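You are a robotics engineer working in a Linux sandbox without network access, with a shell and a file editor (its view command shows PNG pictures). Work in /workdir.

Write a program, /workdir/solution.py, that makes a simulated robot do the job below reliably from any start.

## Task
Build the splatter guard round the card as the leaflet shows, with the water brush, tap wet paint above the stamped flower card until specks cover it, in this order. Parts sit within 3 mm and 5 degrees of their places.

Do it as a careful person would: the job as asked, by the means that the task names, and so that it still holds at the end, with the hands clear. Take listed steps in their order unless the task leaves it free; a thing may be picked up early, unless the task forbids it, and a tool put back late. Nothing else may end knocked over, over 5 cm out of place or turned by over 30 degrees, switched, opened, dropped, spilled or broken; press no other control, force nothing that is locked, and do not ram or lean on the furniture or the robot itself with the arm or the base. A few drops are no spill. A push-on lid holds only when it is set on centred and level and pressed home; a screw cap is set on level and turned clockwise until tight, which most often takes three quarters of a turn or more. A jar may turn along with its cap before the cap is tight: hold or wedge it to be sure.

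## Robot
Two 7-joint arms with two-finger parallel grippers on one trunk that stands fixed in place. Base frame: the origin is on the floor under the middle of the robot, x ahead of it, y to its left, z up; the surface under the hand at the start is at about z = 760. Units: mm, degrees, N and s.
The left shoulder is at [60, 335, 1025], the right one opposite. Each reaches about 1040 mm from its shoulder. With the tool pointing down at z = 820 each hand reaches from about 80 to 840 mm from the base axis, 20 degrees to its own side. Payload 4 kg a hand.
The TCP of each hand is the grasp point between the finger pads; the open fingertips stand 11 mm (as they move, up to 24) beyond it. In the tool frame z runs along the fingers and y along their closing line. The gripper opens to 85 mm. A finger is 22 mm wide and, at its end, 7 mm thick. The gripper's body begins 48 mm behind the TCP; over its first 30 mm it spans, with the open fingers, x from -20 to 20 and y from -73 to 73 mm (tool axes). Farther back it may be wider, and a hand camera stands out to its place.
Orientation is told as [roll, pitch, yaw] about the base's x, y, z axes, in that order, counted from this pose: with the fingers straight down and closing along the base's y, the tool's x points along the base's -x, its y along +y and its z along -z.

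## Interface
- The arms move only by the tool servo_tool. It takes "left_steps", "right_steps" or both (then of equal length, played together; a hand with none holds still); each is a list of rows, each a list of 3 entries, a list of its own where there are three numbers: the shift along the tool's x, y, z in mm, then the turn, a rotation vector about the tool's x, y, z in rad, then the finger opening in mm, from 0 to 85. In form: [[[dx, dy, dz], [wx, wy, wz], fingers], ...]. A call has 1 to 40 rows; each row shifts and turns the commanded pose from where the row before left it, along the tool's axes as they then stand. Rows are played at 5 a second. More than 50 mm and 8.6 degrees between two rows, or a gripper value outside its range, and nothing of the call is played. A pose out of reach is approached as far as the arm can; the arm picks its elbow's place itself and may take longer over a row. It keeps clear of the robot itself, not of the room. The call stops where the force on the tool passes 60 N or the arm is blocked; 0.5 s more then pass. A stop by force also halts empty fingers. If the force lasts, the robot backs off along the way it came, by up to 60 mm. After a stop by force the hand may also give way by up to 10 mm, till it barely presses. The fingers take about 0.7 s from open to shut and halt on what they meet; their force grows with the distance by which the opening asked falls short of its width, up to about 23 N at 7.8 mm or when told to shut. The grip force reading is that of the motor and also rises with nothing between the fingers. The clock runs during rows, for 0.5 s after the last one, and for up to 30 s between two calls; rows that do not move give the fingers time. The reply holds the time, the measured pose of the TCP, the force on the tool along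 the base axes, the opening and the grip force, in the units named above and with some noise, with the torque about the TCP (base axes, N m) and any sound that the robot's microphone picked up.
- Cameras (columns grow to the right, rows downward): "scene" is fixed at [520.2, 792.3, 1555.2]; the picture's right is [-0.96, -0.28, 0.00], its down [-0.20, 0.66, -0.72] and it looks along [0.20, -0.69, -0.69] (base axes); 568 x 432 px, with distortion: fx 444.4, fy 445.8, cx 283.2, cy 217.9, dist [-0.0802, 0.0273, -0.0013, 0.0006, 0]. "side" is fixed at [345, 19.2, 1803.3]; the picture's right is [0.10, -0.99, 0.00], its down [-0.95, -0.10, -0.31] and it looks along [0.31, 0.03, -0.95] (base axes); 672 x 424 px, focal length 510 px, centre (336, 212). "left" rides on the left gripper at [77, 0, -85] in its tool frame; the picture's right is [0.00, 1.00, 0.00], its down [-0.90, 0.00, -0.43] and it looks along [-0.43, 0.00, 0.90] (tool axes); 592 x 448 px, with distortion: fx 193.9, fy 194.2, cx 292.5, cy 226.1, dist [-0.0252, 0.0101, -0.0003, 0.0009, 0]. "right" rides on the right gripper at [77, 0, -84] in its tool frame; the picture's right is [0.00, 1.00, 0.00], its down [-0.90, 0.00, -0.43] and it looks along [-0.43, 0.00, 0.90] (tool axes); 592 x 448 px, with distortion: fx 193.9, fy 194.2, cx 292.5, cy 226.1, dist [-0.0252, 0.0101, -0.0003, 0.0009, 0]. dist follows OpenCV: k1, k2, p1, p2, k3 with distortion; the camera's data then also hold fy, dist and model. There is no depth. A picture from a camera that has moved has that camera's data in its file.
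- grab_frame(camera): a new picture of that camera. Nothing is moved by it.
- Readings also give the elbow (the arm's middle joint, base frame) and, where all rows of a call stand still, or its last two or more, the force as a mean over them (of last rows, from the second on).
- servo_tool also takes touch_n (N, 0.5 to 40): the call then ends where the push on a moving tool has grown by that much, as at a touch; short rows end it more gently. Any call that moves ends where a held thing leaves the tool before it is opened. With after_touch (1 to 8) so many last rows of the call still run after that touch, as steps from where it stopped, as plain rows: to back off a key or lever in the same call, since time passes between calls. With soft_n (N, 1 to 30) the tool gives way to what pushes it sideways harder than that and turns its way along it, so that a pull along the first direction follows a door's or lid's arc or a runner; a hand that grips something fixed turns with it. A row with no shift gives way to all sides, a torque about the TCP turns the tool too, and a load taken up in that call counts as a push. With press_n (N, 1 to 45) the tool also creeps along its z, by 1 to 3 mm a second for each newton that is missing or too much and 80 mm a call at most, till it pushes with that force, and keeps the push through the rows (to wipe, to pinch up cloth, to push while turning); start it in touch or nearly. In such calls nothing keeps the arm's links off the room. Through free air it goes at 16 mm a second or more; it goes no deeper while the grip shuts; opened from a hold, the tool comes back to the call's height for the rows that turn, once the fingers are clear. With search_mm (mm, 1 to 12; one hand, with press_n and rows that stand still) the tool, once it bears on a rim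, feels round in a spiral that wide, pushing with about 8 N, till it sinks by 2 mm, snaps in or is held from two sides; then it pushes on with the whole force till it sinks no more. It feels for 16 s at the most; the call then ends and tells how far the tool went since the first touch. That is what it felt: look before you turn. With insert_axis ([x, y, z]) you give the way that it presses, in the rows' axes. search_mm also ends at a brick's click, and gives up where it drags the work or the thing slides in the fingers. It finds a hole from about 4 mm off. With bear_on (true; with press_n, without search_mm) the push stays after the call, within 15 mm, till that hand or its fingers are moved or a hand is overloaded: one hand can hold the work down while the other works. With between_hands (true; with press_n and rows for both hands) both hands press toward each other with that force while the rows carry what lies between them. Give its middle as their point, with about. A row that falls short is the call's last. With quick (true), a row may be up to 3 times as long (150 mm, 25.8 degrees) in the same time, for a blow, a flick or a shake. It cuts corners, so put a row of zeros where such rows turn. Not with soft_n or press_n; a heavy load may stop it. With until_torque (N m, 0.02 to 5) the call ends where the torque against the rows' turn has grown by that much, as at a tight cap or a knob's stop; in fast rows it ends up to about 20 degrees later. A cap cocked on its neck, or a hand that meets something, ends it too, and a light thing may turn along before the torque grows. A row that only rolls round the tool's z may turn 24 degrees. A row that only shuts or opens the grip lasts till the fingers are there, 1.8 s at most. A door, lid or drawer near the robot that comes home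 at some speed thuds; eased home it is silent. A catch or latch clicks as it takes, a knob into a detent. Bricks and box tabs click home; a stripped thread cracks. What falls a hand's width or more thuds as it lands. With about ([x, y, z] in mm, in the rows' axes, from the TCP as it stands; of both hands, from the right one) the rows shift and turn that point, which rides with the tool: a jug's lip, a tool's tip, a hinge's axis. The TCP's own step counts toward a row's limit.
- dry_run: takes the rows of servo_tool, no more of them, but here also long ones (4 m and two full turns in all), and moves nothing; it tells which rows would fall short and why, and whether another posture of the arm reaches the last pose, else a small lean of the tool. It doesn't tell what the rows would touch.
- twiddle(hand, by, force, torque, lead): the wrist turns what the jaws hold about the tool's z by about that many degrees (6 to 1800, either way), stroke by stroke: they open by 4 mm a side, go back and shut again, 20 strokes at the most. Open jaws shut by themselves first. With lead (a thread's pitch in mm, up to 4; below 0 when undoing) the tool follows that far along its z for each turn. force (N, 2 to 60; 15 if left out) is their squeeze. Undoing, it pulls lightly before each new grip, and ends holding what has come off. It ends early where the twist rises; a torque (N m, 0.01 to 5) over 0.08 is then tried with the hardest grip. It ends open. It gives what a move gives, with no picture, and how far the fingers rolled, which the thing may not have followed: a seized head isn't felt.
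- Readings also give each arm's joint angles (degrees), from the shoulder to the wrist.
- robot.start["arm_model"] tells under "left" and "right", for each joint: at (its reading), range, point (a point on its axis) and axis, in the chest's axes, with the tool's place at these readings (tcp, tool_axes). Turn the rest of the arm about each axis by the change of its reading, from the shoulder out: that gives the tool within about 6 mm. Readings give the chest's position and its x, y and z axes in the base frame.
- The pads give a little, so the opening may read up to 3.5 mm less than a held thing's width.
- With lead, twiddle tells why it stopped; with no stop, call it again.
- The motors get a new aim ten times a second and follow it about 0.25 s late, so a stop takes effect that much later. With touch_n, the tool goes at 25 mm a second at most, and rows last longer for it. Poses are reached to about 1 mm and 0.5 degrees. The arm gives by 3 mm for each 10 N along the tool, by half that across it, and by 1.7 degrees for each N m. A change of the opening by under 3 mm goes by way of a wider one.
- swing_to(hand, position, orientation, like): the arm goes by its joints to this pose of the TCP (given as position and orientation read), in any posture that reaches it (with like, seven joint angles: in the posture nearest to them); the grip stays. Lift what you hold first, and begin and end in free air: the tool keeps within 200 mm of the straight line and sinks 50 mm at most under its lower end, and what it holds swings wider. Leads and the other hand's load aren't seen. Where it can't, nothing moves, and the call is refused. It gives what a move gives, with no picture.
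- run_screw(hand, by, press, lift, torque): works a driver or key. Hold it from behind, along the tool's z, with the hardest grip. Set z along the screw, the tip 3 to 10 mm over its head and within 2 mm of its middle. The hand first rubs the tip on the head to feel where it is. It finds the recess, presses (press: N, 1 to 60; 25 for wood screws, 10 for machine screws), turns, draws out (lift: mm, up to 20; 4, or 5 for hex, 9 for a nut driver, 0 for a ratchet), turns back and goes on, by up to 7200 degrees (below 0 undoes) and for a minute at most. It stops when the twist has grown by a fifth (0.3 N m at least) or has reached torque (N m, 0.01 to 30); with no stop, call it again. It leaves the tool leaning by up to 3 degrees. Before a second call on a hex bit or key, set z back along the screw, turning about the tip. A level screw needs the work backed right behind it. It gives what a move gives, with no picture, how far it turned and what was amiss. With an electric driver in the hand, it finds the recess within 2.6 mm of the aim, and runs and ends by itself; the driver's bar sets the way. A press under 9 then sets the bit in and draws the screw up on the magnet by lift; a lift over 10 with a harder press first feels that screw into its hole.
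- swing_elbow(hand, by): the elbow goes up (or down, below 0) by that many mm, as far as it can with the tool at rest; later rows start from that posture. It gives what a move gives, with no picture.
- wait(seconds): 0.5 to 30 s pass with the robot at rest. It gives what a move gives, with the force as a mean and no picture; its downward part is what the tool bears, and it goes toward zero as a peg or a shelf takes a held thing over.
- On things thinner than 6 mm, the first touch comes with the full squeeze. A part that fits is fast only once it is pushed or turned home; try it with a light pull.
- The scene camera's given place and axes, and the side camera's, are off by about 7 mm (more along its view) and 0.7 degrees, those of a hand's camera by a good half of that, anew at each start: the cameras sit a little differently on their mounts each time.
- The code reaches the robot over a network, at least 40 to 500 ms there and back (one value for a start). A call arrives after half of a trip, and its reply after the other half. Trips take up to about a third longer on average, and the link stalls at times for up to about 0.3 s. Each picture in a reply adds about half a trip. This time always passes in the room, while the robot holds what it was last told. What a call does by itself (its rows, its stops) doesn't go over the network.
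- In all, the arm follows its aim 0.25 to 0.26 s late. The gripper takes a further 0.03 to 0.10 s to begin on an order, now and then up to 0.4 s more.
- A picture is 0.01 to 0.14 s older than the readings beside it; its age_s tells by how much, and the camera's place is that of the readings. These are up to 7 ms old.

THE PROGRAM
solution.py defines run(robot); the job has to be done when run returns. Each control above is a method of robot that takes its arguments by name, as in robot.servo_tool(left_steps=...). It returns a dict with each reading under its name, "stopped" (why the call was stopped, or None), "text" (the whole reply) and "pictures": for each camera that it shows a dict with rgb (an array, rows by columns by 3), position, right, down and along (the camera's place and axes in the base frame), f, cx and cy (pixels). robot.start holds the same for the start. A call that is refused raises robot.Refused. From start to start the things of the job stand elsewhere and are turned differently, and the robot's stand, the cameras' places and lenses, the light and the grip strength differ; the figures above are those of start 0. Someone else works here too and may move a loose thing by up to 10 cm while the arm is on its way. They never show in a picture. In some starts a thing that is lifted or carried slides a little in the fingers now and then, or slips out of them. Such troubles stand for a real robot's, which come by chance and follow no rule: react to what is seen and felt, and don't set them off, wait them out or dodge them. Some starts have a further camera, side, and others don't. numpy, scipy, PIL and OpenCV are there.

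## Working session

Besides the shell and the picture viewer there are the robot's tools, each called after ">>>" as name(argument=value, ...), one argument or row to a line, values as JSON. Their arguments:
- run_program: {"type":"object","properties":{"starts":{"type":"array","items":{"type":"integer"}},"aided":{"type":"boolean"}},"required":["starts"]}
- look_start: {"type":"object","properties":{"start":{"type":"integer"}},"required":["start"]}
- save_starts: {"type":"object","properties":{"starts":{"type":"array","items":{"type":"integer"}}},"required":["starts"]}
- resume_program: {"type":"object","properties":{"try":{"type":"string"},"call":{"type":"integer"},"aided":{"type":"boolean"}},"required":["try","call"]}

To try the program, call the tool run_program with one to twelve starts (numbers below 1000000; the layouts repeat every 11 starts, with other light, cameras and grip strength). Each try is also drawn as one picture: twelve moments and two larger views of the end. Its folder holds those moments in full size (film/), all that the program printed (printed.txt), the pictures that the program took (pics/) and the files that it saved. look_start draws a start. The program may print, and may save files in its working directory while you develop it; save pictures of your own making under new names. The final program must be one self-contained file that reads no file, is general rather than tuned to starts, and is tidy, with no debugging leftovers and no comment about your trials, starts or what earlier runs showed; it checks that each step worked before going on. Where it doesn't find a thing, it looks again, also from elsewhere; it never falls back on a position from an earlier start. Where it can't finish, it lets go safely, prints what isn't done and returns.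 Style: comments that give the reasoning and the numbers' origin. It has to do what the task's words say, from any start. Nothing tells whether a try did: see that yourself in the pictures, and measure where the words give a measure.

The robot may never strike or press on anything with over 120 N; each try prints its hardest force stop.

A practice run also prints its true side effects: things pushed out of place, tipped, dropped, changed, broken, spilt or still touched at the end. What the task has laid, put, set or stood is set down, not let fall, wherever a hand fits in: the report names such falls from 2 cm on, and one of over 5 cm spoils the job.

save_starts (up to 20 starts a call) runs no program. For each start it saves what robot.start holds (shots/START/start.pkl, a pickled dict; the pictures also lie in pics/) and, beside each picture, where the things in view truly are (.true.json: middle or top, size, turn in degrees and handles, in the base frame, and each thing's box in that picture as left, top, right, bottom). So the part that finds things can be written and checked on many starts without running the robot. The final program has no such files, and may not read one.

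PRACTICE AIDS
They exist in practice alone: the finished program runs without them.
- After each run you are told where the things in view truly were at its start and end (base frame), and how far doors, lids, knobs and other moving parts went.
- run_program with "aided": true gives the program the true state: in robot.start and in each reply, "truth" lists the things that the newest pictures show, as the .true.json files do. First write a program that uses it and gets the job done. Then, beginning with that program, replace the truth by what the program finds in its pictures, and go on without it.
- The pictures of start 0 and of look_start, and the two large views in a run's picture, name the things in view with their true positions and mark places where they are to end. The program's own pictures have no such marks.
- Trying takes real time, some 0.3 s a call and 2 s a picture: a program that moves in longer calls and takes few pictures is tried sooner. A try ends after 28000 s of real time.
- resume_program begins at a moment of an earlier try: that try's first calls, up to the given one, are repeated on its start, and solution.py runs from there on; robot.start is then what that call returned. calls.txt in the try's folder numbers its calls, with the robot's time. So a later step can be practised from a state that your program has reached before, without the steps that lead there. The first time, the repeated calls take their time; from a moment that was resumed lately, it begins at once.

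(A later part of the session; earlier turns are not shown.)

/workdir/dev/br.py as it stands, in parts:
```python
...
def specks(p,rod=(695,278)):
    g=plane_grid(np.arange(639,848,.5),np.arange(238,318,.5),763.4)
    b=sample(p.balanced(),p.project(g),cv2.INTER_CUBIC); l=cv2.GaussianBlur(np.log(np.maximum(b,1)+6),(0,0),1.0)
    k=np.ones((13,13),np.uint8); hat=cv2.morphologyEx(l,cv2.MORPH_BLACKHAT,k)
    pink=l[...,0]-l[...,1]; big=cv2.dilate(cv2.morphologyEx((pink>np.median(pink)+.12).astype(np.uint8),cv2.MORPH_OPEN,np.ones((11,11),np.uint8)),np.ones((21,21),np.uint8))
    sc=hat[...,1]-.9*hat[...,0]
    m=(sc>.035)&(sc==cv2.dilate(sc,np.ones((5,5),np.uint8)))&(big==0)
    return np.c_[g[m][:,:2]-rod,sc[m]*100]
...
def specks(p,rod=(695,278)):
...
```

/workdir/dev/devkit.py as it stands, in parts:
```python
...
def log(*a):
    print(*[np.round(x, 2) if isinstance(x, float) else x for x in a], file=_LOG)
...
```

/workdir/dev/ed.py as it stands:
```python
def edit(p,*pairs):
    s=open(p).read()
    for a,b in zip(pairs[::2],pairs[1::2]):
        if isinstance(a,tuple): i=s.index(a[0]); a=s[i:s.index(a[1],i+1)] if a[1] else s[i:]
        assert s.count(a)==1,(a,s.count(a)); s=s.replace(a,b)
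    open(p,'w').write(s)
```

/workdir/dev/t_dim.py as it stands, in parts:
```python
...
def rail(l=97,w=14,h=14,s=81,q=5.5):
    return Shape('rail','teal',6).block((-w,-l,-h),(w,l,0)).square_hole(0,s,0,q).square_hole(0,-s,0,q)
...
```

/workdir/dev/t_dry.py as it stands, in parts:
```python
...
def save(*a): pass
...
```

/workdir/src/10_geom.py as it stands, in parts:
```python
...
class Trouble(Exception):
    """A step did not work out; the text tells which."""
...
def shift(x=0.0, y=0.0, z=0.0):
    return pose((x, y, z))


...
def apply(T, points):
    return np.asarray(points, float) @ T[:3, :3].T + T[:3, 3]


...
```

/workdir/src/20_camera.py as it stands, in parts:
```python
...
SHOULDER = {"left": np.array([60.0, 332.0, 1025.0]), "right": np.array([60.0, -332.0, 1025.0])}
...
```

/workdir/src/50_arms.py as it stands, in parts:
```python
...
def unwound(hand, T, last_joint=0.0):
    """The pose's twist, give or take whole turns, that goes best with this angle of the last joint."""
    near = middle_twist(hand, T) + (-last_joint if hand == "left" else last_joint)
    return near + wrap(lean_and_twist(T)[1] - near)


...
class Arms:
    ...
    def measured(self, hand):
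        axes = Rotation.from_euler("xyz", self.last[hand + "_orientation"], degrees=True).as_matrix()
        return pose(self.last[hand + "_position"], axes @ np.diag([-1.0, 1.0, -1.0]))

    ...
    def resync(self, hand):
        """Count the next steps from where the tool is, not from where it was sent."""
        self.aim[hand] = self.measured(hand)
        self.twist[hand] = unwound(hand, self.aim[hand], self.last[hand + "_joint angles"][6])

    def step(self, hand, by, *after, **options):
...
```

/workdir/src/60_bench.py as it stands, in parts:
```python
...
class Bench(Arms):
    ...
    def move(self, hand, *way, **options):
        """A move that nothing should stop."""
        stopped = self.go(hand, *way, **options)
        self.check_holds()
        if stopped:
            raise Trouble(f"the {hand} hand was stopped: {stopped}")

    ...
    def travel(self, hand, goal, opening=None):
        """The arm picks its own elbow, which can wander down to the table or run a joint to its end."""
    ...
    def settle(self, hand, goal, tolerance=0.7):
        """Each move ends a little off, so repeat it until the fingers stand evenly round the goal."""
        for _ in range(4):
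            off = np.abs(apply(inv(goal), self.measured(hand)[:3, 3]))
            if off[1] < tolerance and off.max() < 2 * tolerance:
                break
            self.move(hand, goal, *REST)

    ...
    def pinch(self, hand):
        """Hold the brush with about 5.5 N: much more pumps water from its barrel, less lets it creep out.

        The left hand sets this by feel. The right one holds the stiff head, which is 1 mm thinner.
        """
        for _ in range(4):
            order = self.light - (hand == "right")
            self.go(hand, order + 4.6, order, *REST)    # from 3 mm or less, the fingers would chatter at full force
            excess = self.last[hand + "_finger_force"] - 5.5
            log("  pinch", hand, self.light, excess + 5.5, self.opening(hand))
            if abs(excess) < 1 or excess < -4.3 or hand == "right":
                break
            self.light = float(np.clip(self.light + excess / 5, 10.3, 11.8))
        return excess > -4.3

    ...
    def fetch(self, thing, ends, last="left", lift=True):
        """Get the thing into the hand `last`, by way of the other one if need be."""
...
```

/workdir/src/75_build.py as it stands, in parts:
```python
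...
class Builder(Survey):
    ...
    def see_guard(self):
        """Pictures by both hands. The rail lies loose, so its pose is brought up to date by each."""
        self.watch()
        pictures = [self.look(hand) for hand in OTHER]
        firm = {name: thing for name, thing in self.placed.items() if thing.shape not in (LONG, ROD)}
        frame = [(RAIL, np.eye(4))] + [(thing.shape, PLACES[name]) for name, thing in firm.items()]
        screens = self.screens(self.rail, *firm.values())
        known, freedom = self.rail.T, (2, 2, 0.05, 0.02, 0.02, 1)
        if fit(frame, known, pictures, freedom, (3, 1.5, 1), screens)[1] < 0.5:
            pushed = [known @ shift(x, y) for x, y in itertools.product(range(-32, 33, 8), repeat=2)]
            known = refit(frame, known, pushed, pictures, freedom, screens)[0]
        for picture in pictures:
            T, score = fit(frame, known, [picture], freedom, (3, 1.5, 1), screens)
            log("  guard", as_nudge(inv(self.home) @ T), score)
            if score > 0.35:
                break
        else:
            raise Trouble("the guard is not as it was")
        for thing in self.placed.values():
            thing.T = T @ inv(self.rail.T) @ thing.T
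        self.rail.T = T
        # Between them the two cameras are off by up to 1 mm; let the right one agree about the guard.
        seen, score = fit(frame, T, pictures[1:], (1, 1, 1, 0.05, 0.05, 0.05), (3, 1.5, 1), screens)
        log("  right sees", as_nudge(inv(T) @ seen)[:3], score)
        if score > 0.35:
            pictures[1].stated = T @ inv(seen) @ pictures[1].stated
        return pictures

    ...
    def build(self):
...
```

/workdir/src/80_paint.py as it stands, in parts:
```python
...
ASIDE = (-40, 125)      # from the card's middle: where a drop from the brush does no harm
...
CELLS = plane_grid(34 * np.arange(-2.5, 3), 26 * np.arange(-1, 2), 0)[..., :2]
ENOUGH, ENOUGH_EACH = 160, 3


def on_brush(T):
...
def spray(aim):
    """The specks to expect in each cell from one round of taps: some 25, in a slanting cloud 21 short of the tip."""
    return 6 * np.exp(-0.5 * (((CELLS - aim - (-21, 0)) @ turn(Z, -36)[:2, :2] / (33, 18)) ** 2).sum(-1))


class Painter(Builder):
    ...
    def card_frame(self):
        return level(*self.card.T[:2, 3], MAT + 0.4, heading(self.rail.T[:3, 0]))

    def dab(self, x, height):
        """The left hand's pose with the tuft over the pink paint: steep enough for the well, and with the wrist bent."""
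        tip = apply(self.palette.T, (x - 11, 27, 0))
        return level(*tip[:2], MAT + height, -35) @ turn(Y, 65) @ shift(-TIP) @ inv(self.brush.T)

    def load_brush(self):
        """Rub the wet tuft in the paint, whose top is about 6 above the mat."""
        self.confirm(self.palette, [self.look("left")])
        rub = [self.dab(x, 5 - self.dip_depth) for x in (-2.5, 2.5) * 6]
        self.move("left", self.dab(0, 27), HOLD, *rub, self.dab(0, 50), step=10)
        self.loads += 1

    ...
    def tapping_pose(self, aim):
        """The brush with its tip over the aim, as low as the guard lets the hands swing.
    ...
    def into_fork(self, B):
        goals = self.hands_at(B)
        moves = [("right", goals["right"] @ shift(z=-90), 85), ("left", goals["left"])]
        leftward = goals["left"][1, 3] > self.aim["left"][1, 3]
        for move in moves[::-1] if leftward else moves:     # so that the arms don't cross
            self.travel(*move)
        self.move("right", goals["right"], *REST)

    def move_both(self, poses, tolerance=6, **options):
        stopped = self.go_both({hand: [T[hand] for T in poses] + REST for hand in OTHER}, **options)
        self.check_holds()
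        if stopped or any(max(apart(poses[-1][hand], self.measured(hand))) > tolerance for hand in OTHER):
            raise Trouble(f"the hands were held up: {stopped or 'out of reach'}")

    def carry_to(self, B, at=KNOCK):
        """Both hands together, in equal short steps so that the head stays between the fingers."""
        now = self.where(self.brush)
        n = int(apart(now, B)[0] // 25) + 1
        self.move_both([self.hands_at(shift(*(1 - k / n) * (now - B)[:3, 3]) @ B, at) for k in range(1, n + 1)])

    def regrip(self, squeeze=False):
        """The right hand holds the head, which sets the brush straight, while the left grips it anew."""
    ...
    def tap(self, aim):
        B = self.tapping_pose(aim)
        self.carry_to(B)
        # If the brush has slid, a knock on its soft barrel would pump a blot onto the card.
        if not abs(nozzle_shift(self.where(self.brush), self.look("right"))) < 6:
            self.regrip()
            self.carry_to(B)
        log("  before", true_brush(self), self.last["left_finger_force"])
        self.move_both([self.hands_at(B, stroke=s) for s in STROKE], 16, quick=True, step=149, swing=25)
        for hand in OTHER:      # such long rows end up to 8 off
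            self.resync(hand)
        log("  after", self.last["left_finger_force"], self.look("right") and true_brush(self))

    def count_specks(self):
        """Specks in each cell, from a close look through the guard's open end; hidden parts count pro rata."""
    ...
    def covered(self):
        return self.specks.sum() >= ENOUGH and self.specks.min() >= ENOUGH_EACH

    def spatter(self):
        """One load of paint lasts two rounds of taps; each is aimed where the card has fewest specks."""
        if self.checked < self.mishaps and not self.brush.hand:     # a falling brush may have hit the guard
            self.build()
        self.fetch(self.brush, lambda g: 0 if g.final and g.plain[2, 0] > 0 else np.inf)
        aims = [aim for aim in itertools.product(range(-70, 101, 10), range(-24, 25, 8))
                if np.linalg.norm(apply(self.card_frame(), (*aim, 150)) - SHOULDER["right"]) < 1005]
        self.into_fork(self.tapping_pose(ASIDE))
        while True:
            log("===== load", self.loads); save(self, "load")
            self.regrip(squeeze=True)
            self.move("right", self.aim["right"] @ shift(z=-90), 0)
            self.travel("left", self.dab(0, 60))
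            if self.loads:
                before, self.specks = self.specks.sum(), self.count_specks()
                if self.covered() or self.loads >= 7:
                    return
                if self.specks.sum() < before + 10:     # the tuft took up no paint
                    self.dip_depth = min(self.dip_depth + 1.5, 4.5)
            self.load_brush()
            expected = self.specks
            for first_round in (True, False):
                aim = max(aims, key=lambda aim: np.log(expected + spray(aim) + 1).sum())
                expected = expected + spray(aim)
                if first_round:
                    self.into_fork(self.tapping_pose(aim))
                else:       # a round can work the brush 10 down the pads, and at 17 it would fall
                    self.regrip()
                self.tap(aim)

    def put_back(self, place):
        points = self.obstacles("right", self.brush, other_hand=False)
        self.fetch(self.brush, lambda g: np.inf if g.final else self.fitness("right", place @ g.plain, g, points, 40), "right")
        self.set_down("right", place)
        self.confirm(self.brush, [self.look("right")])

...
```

```bash
cd /workdir && for r in 076_start136 076_start132 076_start134; do echo == $r; grep " R[0-9]* .*q\[" runs/$r/log.txt | sed 's/L[0-9]* \[[^R]*R/R/' | sed 's/F\[[^]]*\]//' | awk 'NR>8' | cut -c1-170 | head -34; done
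```

```text
== 076_start136
#26 t34.8  R15 [654.5, -249.4, 908.8]  w85.5 q[-1, 48, -20, 62, 15, 73, -33] e1309   
#28 t38.5  R15 [638.6, -220.9, 908.0]  w85.5 q[-7, 50, -40, 65, 31, 75, 44] e1295   
#30 t42.2  R15 [609.7, -237.0, 909.2]  w85.5 q[-18, 54, -60, 73, 45, 78, 124] e1281   
#34 t76.2  R27 [582.6, 71.3, 841.2]  w28.5 q[38, 50, -12, 73, 35, 49, -66] e1296   
#43 t91.4  R19 [499.1, -17.6, 923.6]  w12.6 q[-33, 71, -81, 104, 35, 30, 48] e1165   
#57 t117.8  R24 [567.6, 332.3, 922.5]  w85.0 q[34, 71, -52, 83, -28, -60, -40] e1166   
#74 t144.4  R8 [697.1, 204.3, 932.6]  w85.1 q[14, 68, -52, 87, -17, -46, -43] e1183   
#79 t153.9  R15 [764.1, 263.1, 906.1]  w85.1 q[22, 76, -49, 64, -20, -33, -39] e1133 {'quick': 1.0}  
#83 t162.9  R18 [582.2, 222.4, 806.8]  w0.1 q[42, 70, -41, 50, -107, -66, 93] e1172   
#88 t179.0  R40 [575.1, 302.2, 889.0]  w0.1 q[54, 120, -166, 79, 16, -87, -176] e814  {'stopped': 'stopped in row 39 (right hand): the arm was blocked; the commanded pose
== 076_start132
#26 t42.4  R15 [697.2, -197.3, 907.5]  w85.4 q[10, 54, -6, 46, 5, 80, -26] e1267   
#28 t46.8  R15 [679.3, -170.6, 906.6]  w85.4 q[6, 55, -24, 49, 20, 80, 54] e1271   
#30 t51.1  R15 [653.4, -186.6, 907.0]  w85.4 q[-4, 54, -42, 59, 34, 78, 135] e1277   
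#34 t85.4  R28 [606.1, 121.4, 831.0]  w29.6 q[65, 56, 23, 76, 30, 33, -77] e1258   
#45 t106.1  R20 [499.2, 24.5, 850.7]  w12.2 q[-31, 91, -81, 105, 52, 22, 46] e1023   
#58 t138.9  R24 [615.2, 384.0, 923.3]  w85.1 q[36, 105, -114, 64, -2, -63, 14] e921   
#89 t193.7  R8 [746.6, 257.1, 926.0]  w84.8 q[16, 83, -71, 68, -22, -41, -16] e1084   
#94 t203.7  R10 [678.9, 447.2, 901.6]  w84.8 q[46, 89, -67, 30, -33, -35, -8] e1036   
#104 t219.7  R10 [818.1, 311.4, 903.6]  w85.3 q[27, 88, -66, 37, -32, -23, -6] e1047   
#105 t223.6  R15 [815.0, 308.6, 904.7]  w85.3 q[27, 87, -66, 38, -31, -24, -7] e1050 {'quick': 1.0}  
#109 t233.6  R18 [629.1, 283.3, 802.2]  w0.0 q[40, 77, -54, 42, -94, -59, 114] e1121   
#111 t239.3  R15 [618.9, 384.0, 924.5]  w85.3 q[35, 81, -66, 64, -27, -54, -22] e1096   
#136 t279.1  R8 [677.7, 312.2, 900.2]  w84.8 q[24, 82, -65, 70, -20, -49, -25] e1086   
#138 t283.4  R15 [676.6, 311.9, 897.7]  w84.8 q[24, 83, -65, 71, -20, -49, -25] e1085 {'quick': 1.0}  
#142 t292.2  R14 [631.9, 279.3, 805.0]  w0.0 q[40, 76, -51, 42, -97, -58, 114] e1130   
#145 t299.3  R15 [617.8, 382.8, 924.7]  w85.1 q[35, 80, -64, 64, -27, -53, -23] e1103   
#178 t359.2  R15 [743.3, 310.8, 928.0]  w85.1 q[24, 81, -63, 58, -26, -37, -20] e1096 {'quick': 1.0}  
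#182 t368.6  R14 [632.6, 282.5, 802.2]  w0.0 q[41, 77, -51, 40, -97, -58, 115] e1123   
#184 t374.3  R15 [618.0, 382.9, 926.3]  w85.2 q[34, 82, -67, 64, -26, -54, -20] e1090   
#210 t416.7  R9 [794.1, 310.7, 910.1]  w84.9 q[26, 86, -65, 45, -29, -28, -11] e1063   
#212 t421.1  R15 [798.7, 311.9, 912.2]  w84.9 q[26, 86, -65, 43, -30, -27, -10] e1063 {'quick': 1.0}  
#216 t431.4  R18 [627.0, 278.4, 803.9]  w0.1 q[40, 76, -52, 44, -95, -58, 113] e1126   
#219 t438.5  R15 [614.8, 383.2, 921.9]  w85.3 q[35, 81, -65, 64, -27, -54, -22] e1096   
#250 t495.4  R15 [697.6, 312.7, 921.3]  w85.3 q[24, 80, -64, 67, -23, -45, -24] e1102 {'quick': 1.0}  
#254 t503.8  R14 [627.4, 280.2, 801.3]  w0.0 q[40, 76, -50, 43, -97, -58, 113] e1130   
#256 t509.6  R15 [615.6, 382.2, 924.7]  w85.5 q[35, 80, -63, 65, -27, -53, -24] e1107   
#279 t546.7  R8 [724.4, 310.9, 924.2]  w85.2 q[24, 80, -63, 62, -25, -40, -21] e1101   
#281 t551.0  R15 [723.5, 312.6, 924.5]  w85.2 q[25, 80, -62, 62, -26, -40, -22] e1105 {'quick': 1.0}  
#285 t559.6  R14 [631.8, 280.4, 801.9]  w0.2 q[40, 76, -51, 43, -96, -57, 114] e1126   
#288 t566.7  R15 [617.4, 382.6, 922.6]  w84.9 q[35, 81, -66, 64, -26, -54, -22] e1092   
#319 t623.5  R15 [769.9, 311.8, 917.4]  w84.9 q[25, 83, -62, 51, -27, -32, -17] e1081 {'quick': 1.0}  
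#323 t634.2  R19 [631.3, 281.3, 806.2]  w0.0 q[40, 76, -50, 42, -98, -58, 115] e1133   
== 076_start134
#27 t44.1  R15 [649.4, -301.3, 908.6]  w85.1 q[6, 44, 8, 66, -6, 70, -20] e1323   
#29 t48.0  R15 [635.9, -272.5, 909.0]  w85.1 q[-1, 44, -12, 68, 9, 69, 58] e1330   
#31 t51.9  R15 [607.1, -284.7, 908.6]  w85.1 q[-14, 44, -35, 76, 25, 68, 136] e1330   
#35 t85.0  R26 [607.4, 19.7, 844.1]  w28.6 q[36, 58, 5, 49, -1, 74, -33] e1244   
#42 t97.2  R14 [500.2, -60.3, 920.5]  w13.1 q[-2, 35, -34, 93, 1, 48, 63] e1371   
#53 t121.6  R24 [566.3, 281.6, 922.9]  w85.4 q[37, 60, -35, 93, -28, -56, -59] e1234   
#72 t154.1  R8 [698.2, 156.8, 935.7]  w85.1 q[16, 59, -36, 94, -9, -42, -66] e1248   
#77 t164.0  R15 [764.1, 212.1, 910.6]  w85.1 q[21, 68, -34, 73, -10, -32, -62] e1189 {'quick': 1.0}  
#81 t173.7  R18 [581.5, 177.4, 802.0]  w0.0 q[76, 68, 54, 65, -35, 44, -35] e1179   
#83 t178.7  R15 [567.0, 282.9, 924.1]  w85.3 q[53, 54, -8, 94, -28, -47, -80] e1271   
#106 t216.8  R15 [623.4, 210.4, 900.4]  w85.3 q[42, 56, -8, 98, -13, -50, -89] e1262 {'quick': 1.0}  
#110 t224.4  R14 [581.4, 179.3, 802.4]  w0.0 q[74, 66, 48, 64, -26, 43, -40] e1193   
#113 t230.4  R14 [567.2, 284.4, 923.6]  w85.0 q[56, 54, -2, 94, -27, -45, -85] e1273   
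#135 t268.2  R15 [695.5, 212.2, 939.8]  w84.8 q[39, 55, -4, 87, -6, -37, -94] e1266 {'quick': 1.0}  
#139 t276.4  R14 [581.8, 178.4, 803.7]  w0.0 q[69, 63, 35, 64, -10, 41, -50] e1216   
#142 t282.7  R15 [566.0, 282.7, 923.8]  w85.3 q[64, 54, 11, 94, -25, -41, -97] e1269   
#164 t320.1  R15 [745.8, 211.3, 920.8]  w85.3 q[42, 60, 6, 78, 3, -32, -109] e1235 {'quick': 1.0}  
#168 t329.0  R19 [579.3, 179.1, 803.0]  w0.0 q[62, 60, 18, 64, 14, 41, -65] e1234   
#171 t335.3  R15 [567.0, 282.6, 923.2]  w84.8 q[77, 58, 32, 95, -18, -35, -119] e1249   
#192 t371.7  R15 [645.1, 210.7, 928.7]  w84.8 q[63, 56, 29, 96, -1, -41, -125] e1261 {'quick': 1.0}  
#196 t379.7  R14 [582.1, 178.8, 803.8]  w0.0 q[58, 59, 8, 63, 26, 42, -72] e1241   
#199 t386.0  R15 [566.7, 283.3, 924.0]  w85.0 q[82, 61, 42, 95, -11, -34, -132] e1228   
#212 t404.4  R8 [675.0, 211.7, 935.3]  w85.4 q[64, 58, 36, 92, 6, -38, -136] e1243   
#214 t408.3  R15 [675.9, 211.1, 934.4]  w85.4 q[64, 58, 36, 92, 6, -39, -136] e1242 {'quick': 1.0}  
#218 t415.9  R14 [579.7, 178.7, 803.1]  w0.0 q[54, 59, -1, 63, 36, 46, -78] e1240   
#220 t421.2  R15 [566.4, 283.9, 925.8]  w85.5 q[88, 66, 54, 95, -3, -32, -150] e1192   
#235 t442.7  R9 [720.3, 211.3, 934.6]  w85.2 q[64, 64, 45, 84, 15, -37, -152] e1207   
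#237 t446.6  R15 [720.4, 210.8, 935.0]  w85.2 q[64, 64, 45, 84, 14, -37, -152] e1206 {'quick': 1.0}  
#241 t454.7  R14 [582.0, 178.7, 803.2]  w0.0 q[49, 60, -12, 63, 48, 48, -83] e1236   
```

```bash
cd /workdir && for r in runs/07[2-4]_start*; do echo -n "$r: "; awk '/===== load 0/{f=1} f' $r/log.txt | grep -o "R[0-9]* \[[^q]*q\[[^]]*\] e[0-9]*" | sed 's/.*q\[//; s/\] e/, /' | awk -F', ' '{if($8<m||!m)m=$8; if($6<0 && ($5<-70||$5>70))n++; if($7>160||$7<-160)k++} END{print "min elbow",m,"flipped",n,"j7",k}'; done
```

```text
runs/072_start107: min elbow 1048 flipped 9 j7 
runs/072_start111: min elbow 1094 flipped 5 j7 
runs/072_start132: min elbow 1020 flipped 6 j7 1
runs/072_start133: min elbow  flipped  j7 
runs/072_start134: min elbow 1074 flipped 6 j7 
runs/072_start136: min elbow 1080 flipped 7 j7 
runs/072_start138: min elbow 1048 flipped 7 j7 
runs/072_start140: min elbow 1047 flipped 6 j7 
runs/072_start142: min elbow 1063 flipped 8 j7 
runs/073_start200: min elbow  flipped  j7 
runs/073_start201: min elbow  flipped  j7 
runs/073_start202: min elbow  flipped  j7 
runs/073_start203: min elbow  flipped  j7 
runs/073_start204: min elbow  flipped  j7 
runs/073_start205: min elbow  flipped  j7 
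runs/073_start206: min elbow  flipped  j7 
runs/073_start207: min elbow 1063 flipped 8 j7 
runs/073_start208: min elbow  flipped  j7 
runs/073_start209: min elbow  flipped  j7 
runs/073_start210: min elbow  flipped  j7 
runs/073_start211: min elbow  flipped  j7 
runs/074_start138: min elbow  flipped  j7 
runs/074_start142: min elbow  flipped  j7 
runs/074_start207: min elbow  flipped  j7 
```

```bash
cd /workdir && python3 - <<'E'
exec(open('dev/ed.py').read())
edit('src/50_arms.py','''        self.aim[hand] = self.measured(hand)
        self.twist[hand] = unwound(hand, self.aim[hand], self.last[hand + "_joint angles"][6])
''','''        forearm, bend, roll = self.last[hand + "_joint angles"][4:]
        self.aim[hand] = self.measured(hand)
        # With the wrist bent the other way, the forearm's roll undoes part of the last joint's.
        self.twist[hand] = unwound(hand, self.aim[hand], roll + forearm * (bend < 0))
''')
edit('src/60_bench.py','''        for _ in range(4):
            order = self.light - (hand == "right")''','''        for slack in (1.3, 1.5, 2, 2.5, 3):     # the opening has steps of 0.3, each worth up to 4 N; err on the light side
            order = self.light - (hand == "right")''',
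'''            if abs(excess) < 1 or excess < -4.3 or hand == "right":''','''            if -slack < excess < 1 or excess < -4.3 or hand == "right":''')
edit('src/75_build.py','''        else:
            raise Trouble("the guard is not as it was")''','''        else:
            self.rail.lost = not self.placed
            raise Trouble("the guard is not as it was")''')
s=open('src/80_paint.py').read()
a=s.index('    def spatter(self):'); b=s.index('    def put_back')
s=s[:a]+'''    def spatter(self):
        """Load the brush and tap it where the card has fewest specks, round after round."""
        if self.checked < self.mishaps and not self.brush.hand:     # a falling brush may have hit the guard
            self.build()
        self.fetch(self.brush, lambda g: 0 if g.final and g.plain[2, 0] > 0 else np.inf)
        aims = [aim for aim in itertools.product(range(-70, 101, 10), range(-24, 25, 8))
                if np.linalg.norm(apply(self.card_frame(), (*aim, 150)) - SHOULDER["right"]) < 1005]
        dry = True
        while not self.covered() and self.loads < MOST_LOADS:
            log("===== load", self.loads, dry); save(self, "load")
            if dry:     # only then, as a tuft that is full of water drops blots
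                self.into_fork(self.tapping_pose(ASIDE))
                self.regrip(squeeze=True)
                self.out_of_fork()
            self.load_brush()
            self.tap(max(aims, key=lambda aim: np.log(self.specks + spray(aim) + 1).sum()))
            self.regrip()       # a round can work the brush 10 down the pads, and at 17 it would fall
            self.out_of_fork()
            before, self.specks = self.specks.sum(), self.count_specks()
            wetted, dry = dry, self.specks.sum() < before + 8
            if wetted and dry:      # the tuft did not reach the paint
                self.dip_depth = min(self.dip_depth + 1.5, 4.5)

'''+s[b:]
open('src/80_paint.py','w').write(s)
edit('src/80_paint.py','''ENOUGH, ENOUGH_EACH = 160, 3
''','''ENOUGH, ENOUGH_EACH = 160, 3
MOST_LOADS = 14     # twice what that takes as a rule
''','''    def move_both(self''','''    def out_of_fork(self):
        """The right hand draws back, and the left one takes the brush over the palette."""
        self.move("right", self.aim["right"] @ shift(z=-90), 0)
        self.travel("left", self.dab(0, 60))

    def move_both(self''','''        B = self.tapping_pose(aim)
        self.carry_to(B)
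        # If''','''        B = self.tapping_pose(aim)
        self.into_fork(B)
        self.carry_to(B)
        # If''')
E
cat dev/main_f.py dev/mk.sh dev/final.py; dev/mk.sh dev/main_f.py; python3 dev/lint.py | grep -v unused
```

```text
import traceback
_run=run
def run(robot):
    try: _run(Spy(robot))
    except Exception: log(traceback.format_exc()); raise
#!/bin/sh
# mk.sh file... : dev build
cd /workdir; cat src/[1-9]*.py dev/devkit.py "$@" > solution.py; python3 -m py_compile solution.py
import glob,re,subprocess
s=''.join(open(f).read().strip('\n')+'\n\n\n' for f in sorted(glob.glob('/workdir/src/[0-9]*.py')))
s='\n'.join(l for l in s.split('\n') if not re.match(r'\s*(log|log_specks|save)\(',l)).strip('\n')+'\n'
assert not re.search(r'(?<![\w.])(log|save|brief|true_\w+|traceback)\(',s)
open('/workdir/solution.py','w').write(s); compile(s,'solution.py','exec'); print(len(s.split('\n')),'lines; widest',max(map(len,s.split('\n'))))
unknown self attrs {'HEADINGS'}
```

```bash
cd /workdir && cat src/10_geom.py src/20_camera.py
```

```text
import collections
import contextlib
import functools
import itertools

import cv2
import numpy as np
from scipy import ndimage, optimize
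from scipy.spatial.transform import Rotation

# ---------------------------------------------------------------- geometry
# Lengths are mm, angles degrees, poses 4 x 4 matrices in the base frame.

X, Y, Z = np.eye(3)


class Trouble(Exception):
    """A step did not work out; the text tells which."""


def first(items):
    return items[0]


def unit(v):
    v = np.asarray(v, float)
    return v / np.maximum(np.linalg.norm(v, axis=-1, keepdims=True), 1e-12)


def pose(place=(0, 0, 0), axes=None):
    T = np.eye(4)
    T[:3, 3] = place
    if axes is not None:
        T[:3, :3] = axes
    return T


def shift(x=0.0, y=0.0, z=0.0):
    return pose((x, y, z))


def turn(axis, degrees):
    return pose(axes=Rotation.from_rotvec(unit(axis) * np.radians(degrees)).as_matrix())


def level(x, y, z, yaw):
    return shift(x, y, z) @ turn(Z, yaw)


def nudge(v):
    """The small motion with shift v[:3] and rotation vector v[3:] (degrees)."""
    return pose(v[:3], Rotation.from_rotvec(np.radians(v[3:6])).as_matrix())


def as_nudge(T):
    return np.r_[T[:3, 3], np.degrees(Rotation.from_matrix(T[:3, :3]).as_rotvec())]


def inv(T):
    return pose(-T[:3, :3].T @ T[:3, 3], T[:3, :3].T)


def apply(T, points):
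    return np.asarray(points, float) @ T[:3, :3].T + T[:3, 3]


def heading(v):
    return np.degrees(np.arctan2(v[1], v[0]))


def bearing(degrees):
    return np.array([np.cos(np.radians(degrees)), np.sin(np.radians(degrees)), 0.0])


def wrap(degrees, period=360.0):
    return (degrees + period / 2) % period - period / 2


def angle(a, b):
    return np.degrees(np.arccos(np.clip(unit(a) @ unit(b), -1, 1)))


def apart(A, B):
    """Distance and angle between two poses."""
    v = as_nudge(inv(A) @ B)
    return np.linalg.norm(v[:3]), np.linalg.norm(v[3:])


# A tool pose is told by its lean from straight down and its twist about the
# upright. Twist 0 has the camera on the far side, which is the middle of the
# last joint's range; moves that keep the twist continuous never wind it up.
DOWN = pose(axes=np.diag([1.0, -1.0, -1.0]))


def leaning(place, lean, twist):
    return shift(*place) @ nudge(np.r_[0, 0, 0, lean[0], lean[1], 0]) @ turn(Z, twist) @ DOWN


def tool(place, tilt=0.0, toward=0.0, twist=0.0):
    """The pose whose fingers point `tilt` off straight down, to the heading `toward`."""
    return leaning(place, tilt * bearing(toward - 90), twist)


def lean_and_twist(T):
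    lean = unit(np.cross(-Z, T[:3, 2])) * angle(-Z, T[:3, 2])
    upright = Rotation.from_rotvec(-np.radians(lean)).apply(T[:3, 0].copy())
    return lean[:2], heading(upright)


def jaws(place, along, closing):
    """The tool pose with the fingers along one direction, closing along another."""
    z = unit(along)
    y = unit(closing - z * (z @ closing))
    return pose(place, np.column_stack([np.cross(y, z), y, z]))


# ---------------------------------------------------------------- the hand's shape

TABLE = 760.0        # height of the table, as the task gives it
MAT = TABLE + 3      # top of the cutting mat
SHOULDER = {"left": np.array([60.0, 332.0, 1025.0]), "right": np.array([60.0, -332.0, 1025.0])}
WRIST = 310.0        # from the TCP back to the wrist's middle (arm model)
CAMERA = pose((76.8, 0, -85), np.array([[0, 1, 0], [-0.902, 0, -0.4317], [-0.4317, 0, 0.902]]).T)


def fingertip(opening):
    """How far the fingertips stand beyond the TCP: they swing on an arc from 11 to 24."""
    return float(np.interp(opening, [0, 28, 45, 59, 72, 85], [24.3, 23.5, 21.8, 19.3, 15.8, 11.0]))


@functools.lru_cache(maxsize=None)
def hand_boxes(opening, slices=1):
    """Boxes (low corner, high corner) in the tool frame that enclose the hand.

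    Pads and body follow the task's figures, the links and the rest the hand's
    outline in the other hand's camera. More slices follow the links more closely.
    """
    g, t = opening / 2, fingertip(opening)
    crank = np.radians(39 - 0.54 * opening)
    knuckle = np.array([30.6 + 31.7 * np.cos(crank), -83.5 + 31.7 * np.sin(crank)])
    side = [((-11, g, t - 38), (11, g + 7, t)), ((-8, g + 7, t - 40), (8, g + 12.5, t - 7))]
    for a, b, half in (((g + 7.5, t - 44.5), (g + 25.5, t - 51), 13.5), ((g + 25.5, t - 51), knuckle, 13.5),
                       ((13.2, -77.5), (g + 7.5, t - 44.5), 19.5)):
        joints = np.linspace(a, b, slices + 1)
        side += [((-half, *(np.minimum(p, q) - 5.5)), (half, *(np.maximum(p, q) + 5.5))) for p, q in zip(joints, joints[1:])]
    boxes = side + [((x0, -y1, z0), (x1, -y0, z1)) for (x0, y0, z0), (x1, y1, z1) in side]
    return np.array(boxes + [((-20, -knuckle[0] - 5.5, -100), (20, knuckle[0] + 5.5, -63)),
                             ((-38, -38, -240), (38, 38, -80)),
                             ((-47, -47, -355), (47, 47, -240)),
                             ((-56, -16, -125), (-35, 16, -78)),
                             ((35, -48, -180), (86, 48, -128)),
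                             ((60, -16, -120), (100, 16, -79))], float)


def finger_boxes(opening):
    """The part of the hand that its own camera sees."""
    return hand_boxes(opening, 4)[:-5]


def ray_hits(origin, points, boxes, short=0.0):
    """Which lines of sight from origin to the points enter a box over `short` before they end."""
    d = points - origin
    length = np.linalg.norm(d, axis=-1)
    enter, leave = -np.inf, np.inf
    for k in range(3):
        rate = 1 / np.where(np.abs(d[:, k]) < 1e-9, 1e-9, d[:, k])
        a, b = np.outer(boxes[:, 0, k] - origin[k], rate), np.outer(boxes[:, 1, k] - origin[k], rate)
        enter, leave = np.maximum(enter, np.minimum(a, b)), np.minimum(leave, np.maximum(a, b))
    return ((enter < leave) & (leave > 0) & (enter * length < length - short)).any(0)


# ---------------------------------------------------------------- pictures

class Eye:
    """What has been learnt about one hand's camera in this run."""

    def __init__(self):
        self.mount = np.eye(4)      # from its stated place to its true one
        self.gain = np.ones(3, np.float32)      # undoes its colour cast
        self.hand_masks = {}

    def balance(self, pictures):
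        """Table and mat are grey and fill most of these pictures, so their median is the cast."""
        logs = np.concatenate([np.log(p.rgb[::4, ::4].reshape(-1, 3) + 1.0) for p in pictures])
        logs = logs[(logs.min(1) > np.log(70)) & (logs.max(1) < np.log(235))]
        tint = logs - logs.mean(1, keepdims=True)
        cast = np.median(tint, 0)
        cast = np.median(tint[np.linalg.norm(tint - cast, axis=1) < 0.1], 0)
        self.gain = np.exp(-cast).astype(np.float32)


def stated_camera(data):
    axes = np.column_stack([data["right"], data["down"], data["along"]])
    return pose(data["position"], Rotation.from_matrix(axes).as_matrix())


class Picture:
    def __init__(self, data, eye, opening, hands=(), stated=None):
        self.eye, self.opening = eye, opening
        self.hands = list(hands)        # (pose, boxes) of each hand at that moment: they hide things
        self.rgb = np.ascontiguousarray(data["rgb"], np.uint8)
        self.maps = {}
        self.claimed = np.zeros(self.rgb.shape[:2], np.uint8)       # in a search: 1 on the edges of known things
        self.stated = stated_camera(data) if stated is None else stated
        self.focal = np.array([data["f"], data.get("fy", data["f"])])
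        self.centre = np.array([data["cx"], data["cy"]]) - 0.5      # stated from the corner of pixel 0
        self.dist = np.asarray(data.get("dist", np.zeros(5)), float)

    @property
    def camera(self):
        return self.stated @ self.eye.mount

    @property
    def place(self):
        return self.camera[:3, 3]

    def distort(self, x, y):
        k1, k2, p1, p2, k3 = self.dist
        r = np.minimum(x * x + y * y, 6.0)
        return np.stack([x * k + 2 * p1 * x * y + p2 * (r + 2 * x * x),
                         y * k + 2 * p2 * x * y + p1 * (r + 2 * y * y)], -1)

    def project(self, points, camera=None):
        p = apply(inv(self.camera if camera is None else camera), points)
        depth = np.maximum(p[..., 2], 1.0)
        x, y = np.clip(p[..., 0] / depth, -4, 4), np.clip(p[..., 1] / depth, -4, 4)
        return self.distort(x, y) * self.focal + self.centre

    def rays(self, pixels, camera=None):
        want = (np.asarray(pixels, float) - self.centre) / self.focal
        xy = want.copy()
        for _ in range(5):
            xy += want - self.distort(xy[..., 0], xy[..., 1])
        axes = (self.camera if camera is None else camera)[:3, :3]
        return unit(np.concatenate([xy, np.ones_like(xy[..., :1])], -1)) @ axes.T

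    def grey(self):
        return self.rgb.mean(2, dtype=np.float32)

    def balanced(self):
        return self.rgb * self.eye.gain

    def map(self, name):
        """A derived image by its name in MAPS, made once."""
        if name not in self.maps:
            self.maps[name] = np.ascontiguousarray(MAPS[name](self), np.float32)
        return self.maps[name]

    def hand_mask(self):
        """The pixels that the camera's own hand may cover."""
        key = round(self.opening / 2)
        if key not in self.eye.hand_masks:
            rows, cols = self.rgb.shape[:2]
            grid = np.stack(np.meshgrid(np.arange(0.5, cols, 2), np.arange(0.5, rows, 2)), -1)
            camera = CAMERA @ self.eye.mount
            far = camera[:3, 3] + 400 * self.rays(grid.reshape(-1, 2), camera)
            boxes = finger_boxes(self.opening) + np.array([[-2.5], [2.5]])
            mask = ray_hits(camera[:3, 3], far, boxes).reshape(grid.shape[:2]).astype(np.uint8)
            self.eye.hand_masks[key] = cv2.resize(mask, (cols, rows), interpolation=cv2.INTER_NEAREST) > 0
        return self.eye.hand_masks[key]

    def shows(self, pixels):
        """Which pixels lie in the picture and clear of the hand."""
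        rows, cols = self.rgb.shape[:2]
        u, v = np.rint(pixels[..., 0]).astype(int), np.rint(pixels[..., 1]).astype(int)
        inside = (u > 1) & (v > 1) & (u < cols - 2) & (v < rows - 2)
        return inside & ~self.hand_mask()[np.clip(v, 0, rows - 1), np.clip(u, 0, cols - 1)]


def ramp(value, low, high):
    return np.clip((value - low) / (high - low), 0, 1)


def hollow(image, width):
    """How far each pixel lies under its surroundings, for spots and lines narrower than `width` pixels."""
    return cv2.morphologyEx(image, cv2.MORPH_BLACKHAT, np.ones((width, width), np.uint8))


# Colours are told by log ratios, which shade and exposure hardly change.
# warm (red over blue): wood and board 0.5 to 0.9, card 0.2, table 0, panels about -0.2.
# green (over the mean of red and blue): rail and knobs over 0.2, pink paint far below 0.
MAPS = {
    "log": lambda p: np.log(cv2.GaussianBlur(p.balanced(), (0, 0), 0.7) + 6),
    "light": lambda p: p.map("log").mean(2),
    "warm": lambda p: p.map("log") @ np.float32([1, 0, -1]),
    "green": lambda p: p.map("log") @ np.float32([-0.5, 1, -0.5]),
    "channels": lambda p: cv2.GaussianBlur(p.balanced(), (0, 0), 0.5) @ np.float32(
        [[0.3, 0.9, -0.6], [0.5, 0, 1.2], [0.2, -0.9, -0.6]]),
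    "wood": lambda p: ramp(p.map("warm") + 0.2 * ramp(p.rgb[..., 0], 235, 250), 0.25, 0.45)     # glare clips the red
    * ramp(p.map("green"), 0.3, 0.2) * ramp(p.map("green"), -0.15, -0.05),
    "teal": lambda p: ramp(p.map("green") - 0.5 * p.map("warm"), 0.2, 0.33) * ramp(p.map("green"), 0.08, 0.14),
    "greenish": lambda p: ramp(p.map("green") - 0.5 * p.map("warm"), 0.08, 0.16),
    # The panels are half clear: they look 0.1 bluer than grey over the mat, and neither grey nor brown over wood.
    "tinted": lambda p: 0.3 + 0.7 * ramp(np.abs(p.map("log") @ np.float32([-1, 1.3, -0.3])), 0.03, 0.075) * (1 - p.map("wood")),
    "crimson": lambda p: ramp(p.map("green"), -0.05, -0.15),
    "dark": lambda p: ramp(hollow(p.map("light"), 19), 0.2, 0.55),
    "black": lambda p: ramp(ndimage.maximum_filter(ndimage.grey_opening(p.map("light"), 3), 11) - p.map("light"), 0.2, 0.45),
    "fair": lambda p: (1 - p.map("dark")) * ramp(hollow(-p.map("light"), 19), -0.3, 0.25),
    # The card is brighter than what lies round it, and wider than the mat's grid lines.
    "paper": lambda p: ramp(ndimage.grey_opening(p.map("light"), 5) - ndimage.minimum_filter(p.map("light"), 13), 0.12, 0.25),
    "any": lambda p: np.ones(p.rgb.shape[:2]),
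}


def sample(image, pixels, how=cv2.INTER_LINEAR):
    """The image's values at any array of pixel places."""
    flat = np.asarray(pixels, np.float32).reshape(-1, 2)
    padded = np.zeros((len(flat) // 1024 + 1, 1024, 2), np.float32)     # remap takes maps under 32767 a side
    padded.reshape(-1, 2)[:len(flat)] = flat
    out = cv2.remap(image, padded, None, how, borderMode=cv2.BORDER_REPLICATE)
    return out.reshape(-1, *image.shape[2:])[:len(flat)].reshape(*np.shape(pixels)[:-1], *image.shape[2:])


def plane_grid(xs, ys, z):
    return np.stack(np.meshgrid(xs, ys, [z], indexing="ij"), -1)[:, :, 0]


def meet(origins, rays, weights):
    """The points nearest to bundles of rays; the arrays run over views, then points."""
    across = (np.eye(3) - rays[..., :, None] * rays[..., None, :]) * weights[..., None, None]
    pull = (across @ origins[:, None, :, None]).sum(0)
    return np.linalg.solve(across.sum(0) + 1e-9 * np.eye(3), pull)[..., 0]


# ---------------------------------------------------------------- camera calibration
# A hand camera sits some 4 mm off its stated place, and the joints of the
# guard have under 1 mm of play. The mount is found by asking that marks on the
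# table, seen from several sides, stay in one place.

def track_marks(pictures, marks, reach, unique):
    """Match a level patch round each mark from the first picture into the others."""
    half = 12 if unique else 8
    patch = plane_grid(np.arange(-half, half + 1), np.arange(-half, half + 1), 0)
    span = np.arange(-half - reach, half + reach + 1)
    window = plane_grid(span, span, 0)
    pixels = np.zeros((len(pictures), len(marks), 2))
    seen = np.zeros(pixels.shape[:2], bool)
    pixels[0], seen[0] = pictures[0].project(marks), True
    templates = sample(pictures[0].grey(), pictures[0].project(marks[:, None, None] + patch), cv2.INTER_CUBIC)
    for k, picture in enumerate(pictures[1:], 1):
        at = picture.project(marks[:, None, None] + window)
        windows = sample(picture.grey(), at, cv2.INTER_CUBIC)
        clear = picture.shows(at[:, reach:-reach:4, reach:-reach:4]).all((1, 2))
        offsets = np.zeros_like(marks)
        for i in np.flatnonzero(clear):
            c = cv2.matchTemplate(windows[i], templates[i], cv2.TM_CCOEFF_NORMED)
            a, b = np.unravel_index(c.argmax(), c.shape)
            if c[a, b] < 0.8 or not (0 < a < 2 * reach and 0 < b < 2 * reach):
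                continue
            if unique:      # the mat's grid repeats, so a wide search needs a peak that stands alone
                rest = c.copy()
                rest[max(a - 4, 0):a + 5, max(b - 4, 0):b + 5] = -1
                if 1 - rest.max() < 1.5 * (1 - c[a, b]) + 0.03:
                    continue
            n = c[a - 1:a + 2, b - 1:b + 2].astype(float)
            mixed = (n[0, 0] + n[2, 2] - n[0, 2] - n[2, 0]) / 4
            bend = -np.array([[n[0, 1] - 2 * n[1, 1] + n[2, 1], mixed], [mixed, n[1, 0] - 2 * n[1, 1] + n[1, 2]]])
            if np.linalg.eigvalsh(bend)[0] > 0.012:
                step = np.linalg.solve(bend, [(n[2, 1] - n[0, 1]) / 2, (n[1, 2] - n[1, 0]) / 2])
                offsets[i, :2], seen[k, i] = np.array([a, b]) - reach + step, True
        pixels[k] = picture.project(marks + offsets)
    keep = seen.sum(0) >= 3
    return pixels[:, keep], seen[:, keep]


def calibrate(pictures, middle):
    """Set the camera's mount; returns the number of marks that agree and their misfit in pixels."""
    eye = pictures[0].eye
    span = np.arange(-220, 221)
    grid = plane_grid(middle[0] + span, middle[1] + span, MAT)
    at = pictures[0].project(grid)
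    views = sum(p.shows(p.project(grid[::4, ::4])).astype(np.uint8) for p in pictures)
    usable = pictures[0].shows(at) & (cv2.resize(views, grid.shape[1::-1]) >= 3)
    usable = cv2.erode(usable.astype(np.uint8), np.ones((21, 21), np.uint8))
    plan = cv2.GaussianBlur(np.sqrt(sample(pictures[0].grey(), at)), (0, 0), 1.2)
    corners = cv2.goodFeaturesToTrack(plan, 400, 0.002, 9, mask=usable, blockSize=7)
    if corners is None:
        return 0, np.inf
    corners = corners[:, 0].astype(int)
    marks = grid[corners[:, 1], corners[:, 0]]

    def misfit(v):
        cameras = [p.stated @ nudge(v) for p in pictures]
        rays = np.array([r @ c[:3, :3].T for r, c in zip(own_rays, cameras)])
        points = meet(np.array([c[:3, 3] for c in cameras]), rays, seen.astype(float))
        return (np.array([p.project(points, c) for p, c in zip(pictures, cameras)]) - pixels) * seen[..., None], points[:, 2]

    def residuals(v):       # most marks lie on the mat, which steadies the scale
        off, heights = misfit(v)
        return np.r_[off[seen].ravel(), 0.1 * (heights - MAT), scale * v / spread]

    v = np.zeros(6)
    spread = np.array([3, 3, 7, 0.3, 0.3, 0.3])      # the stated size of the mount's error
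    for reach, unique, scale in ((24, True, 1.0), (4, False, 0.3), (2, False, 0.2)):
        eye.mount = nudge(v)
        pixels, seen = track_marks(pictures, marks, reach, unique)
        if seen.shape[1] < 4:
            return 0, np.inf
        own_rays = [p.rays(q, np.eye(4)) for p, q in zip(pictures, pixels)]
        for loss in ("soft_l1", "cauchy"):
            v = optimize.least_squares(residuals, v, loss=loss, f_scale=scale, x_scale=spread, max_nfev=25).x
    eye.mount = nudge(v)
    eye.hand_masks.clear()
    worst = np.linalg.norm(misfit(v)[0], axis=2).max(0)
    return int((worst < 0.7).sum()), float(np.median(worst))
```

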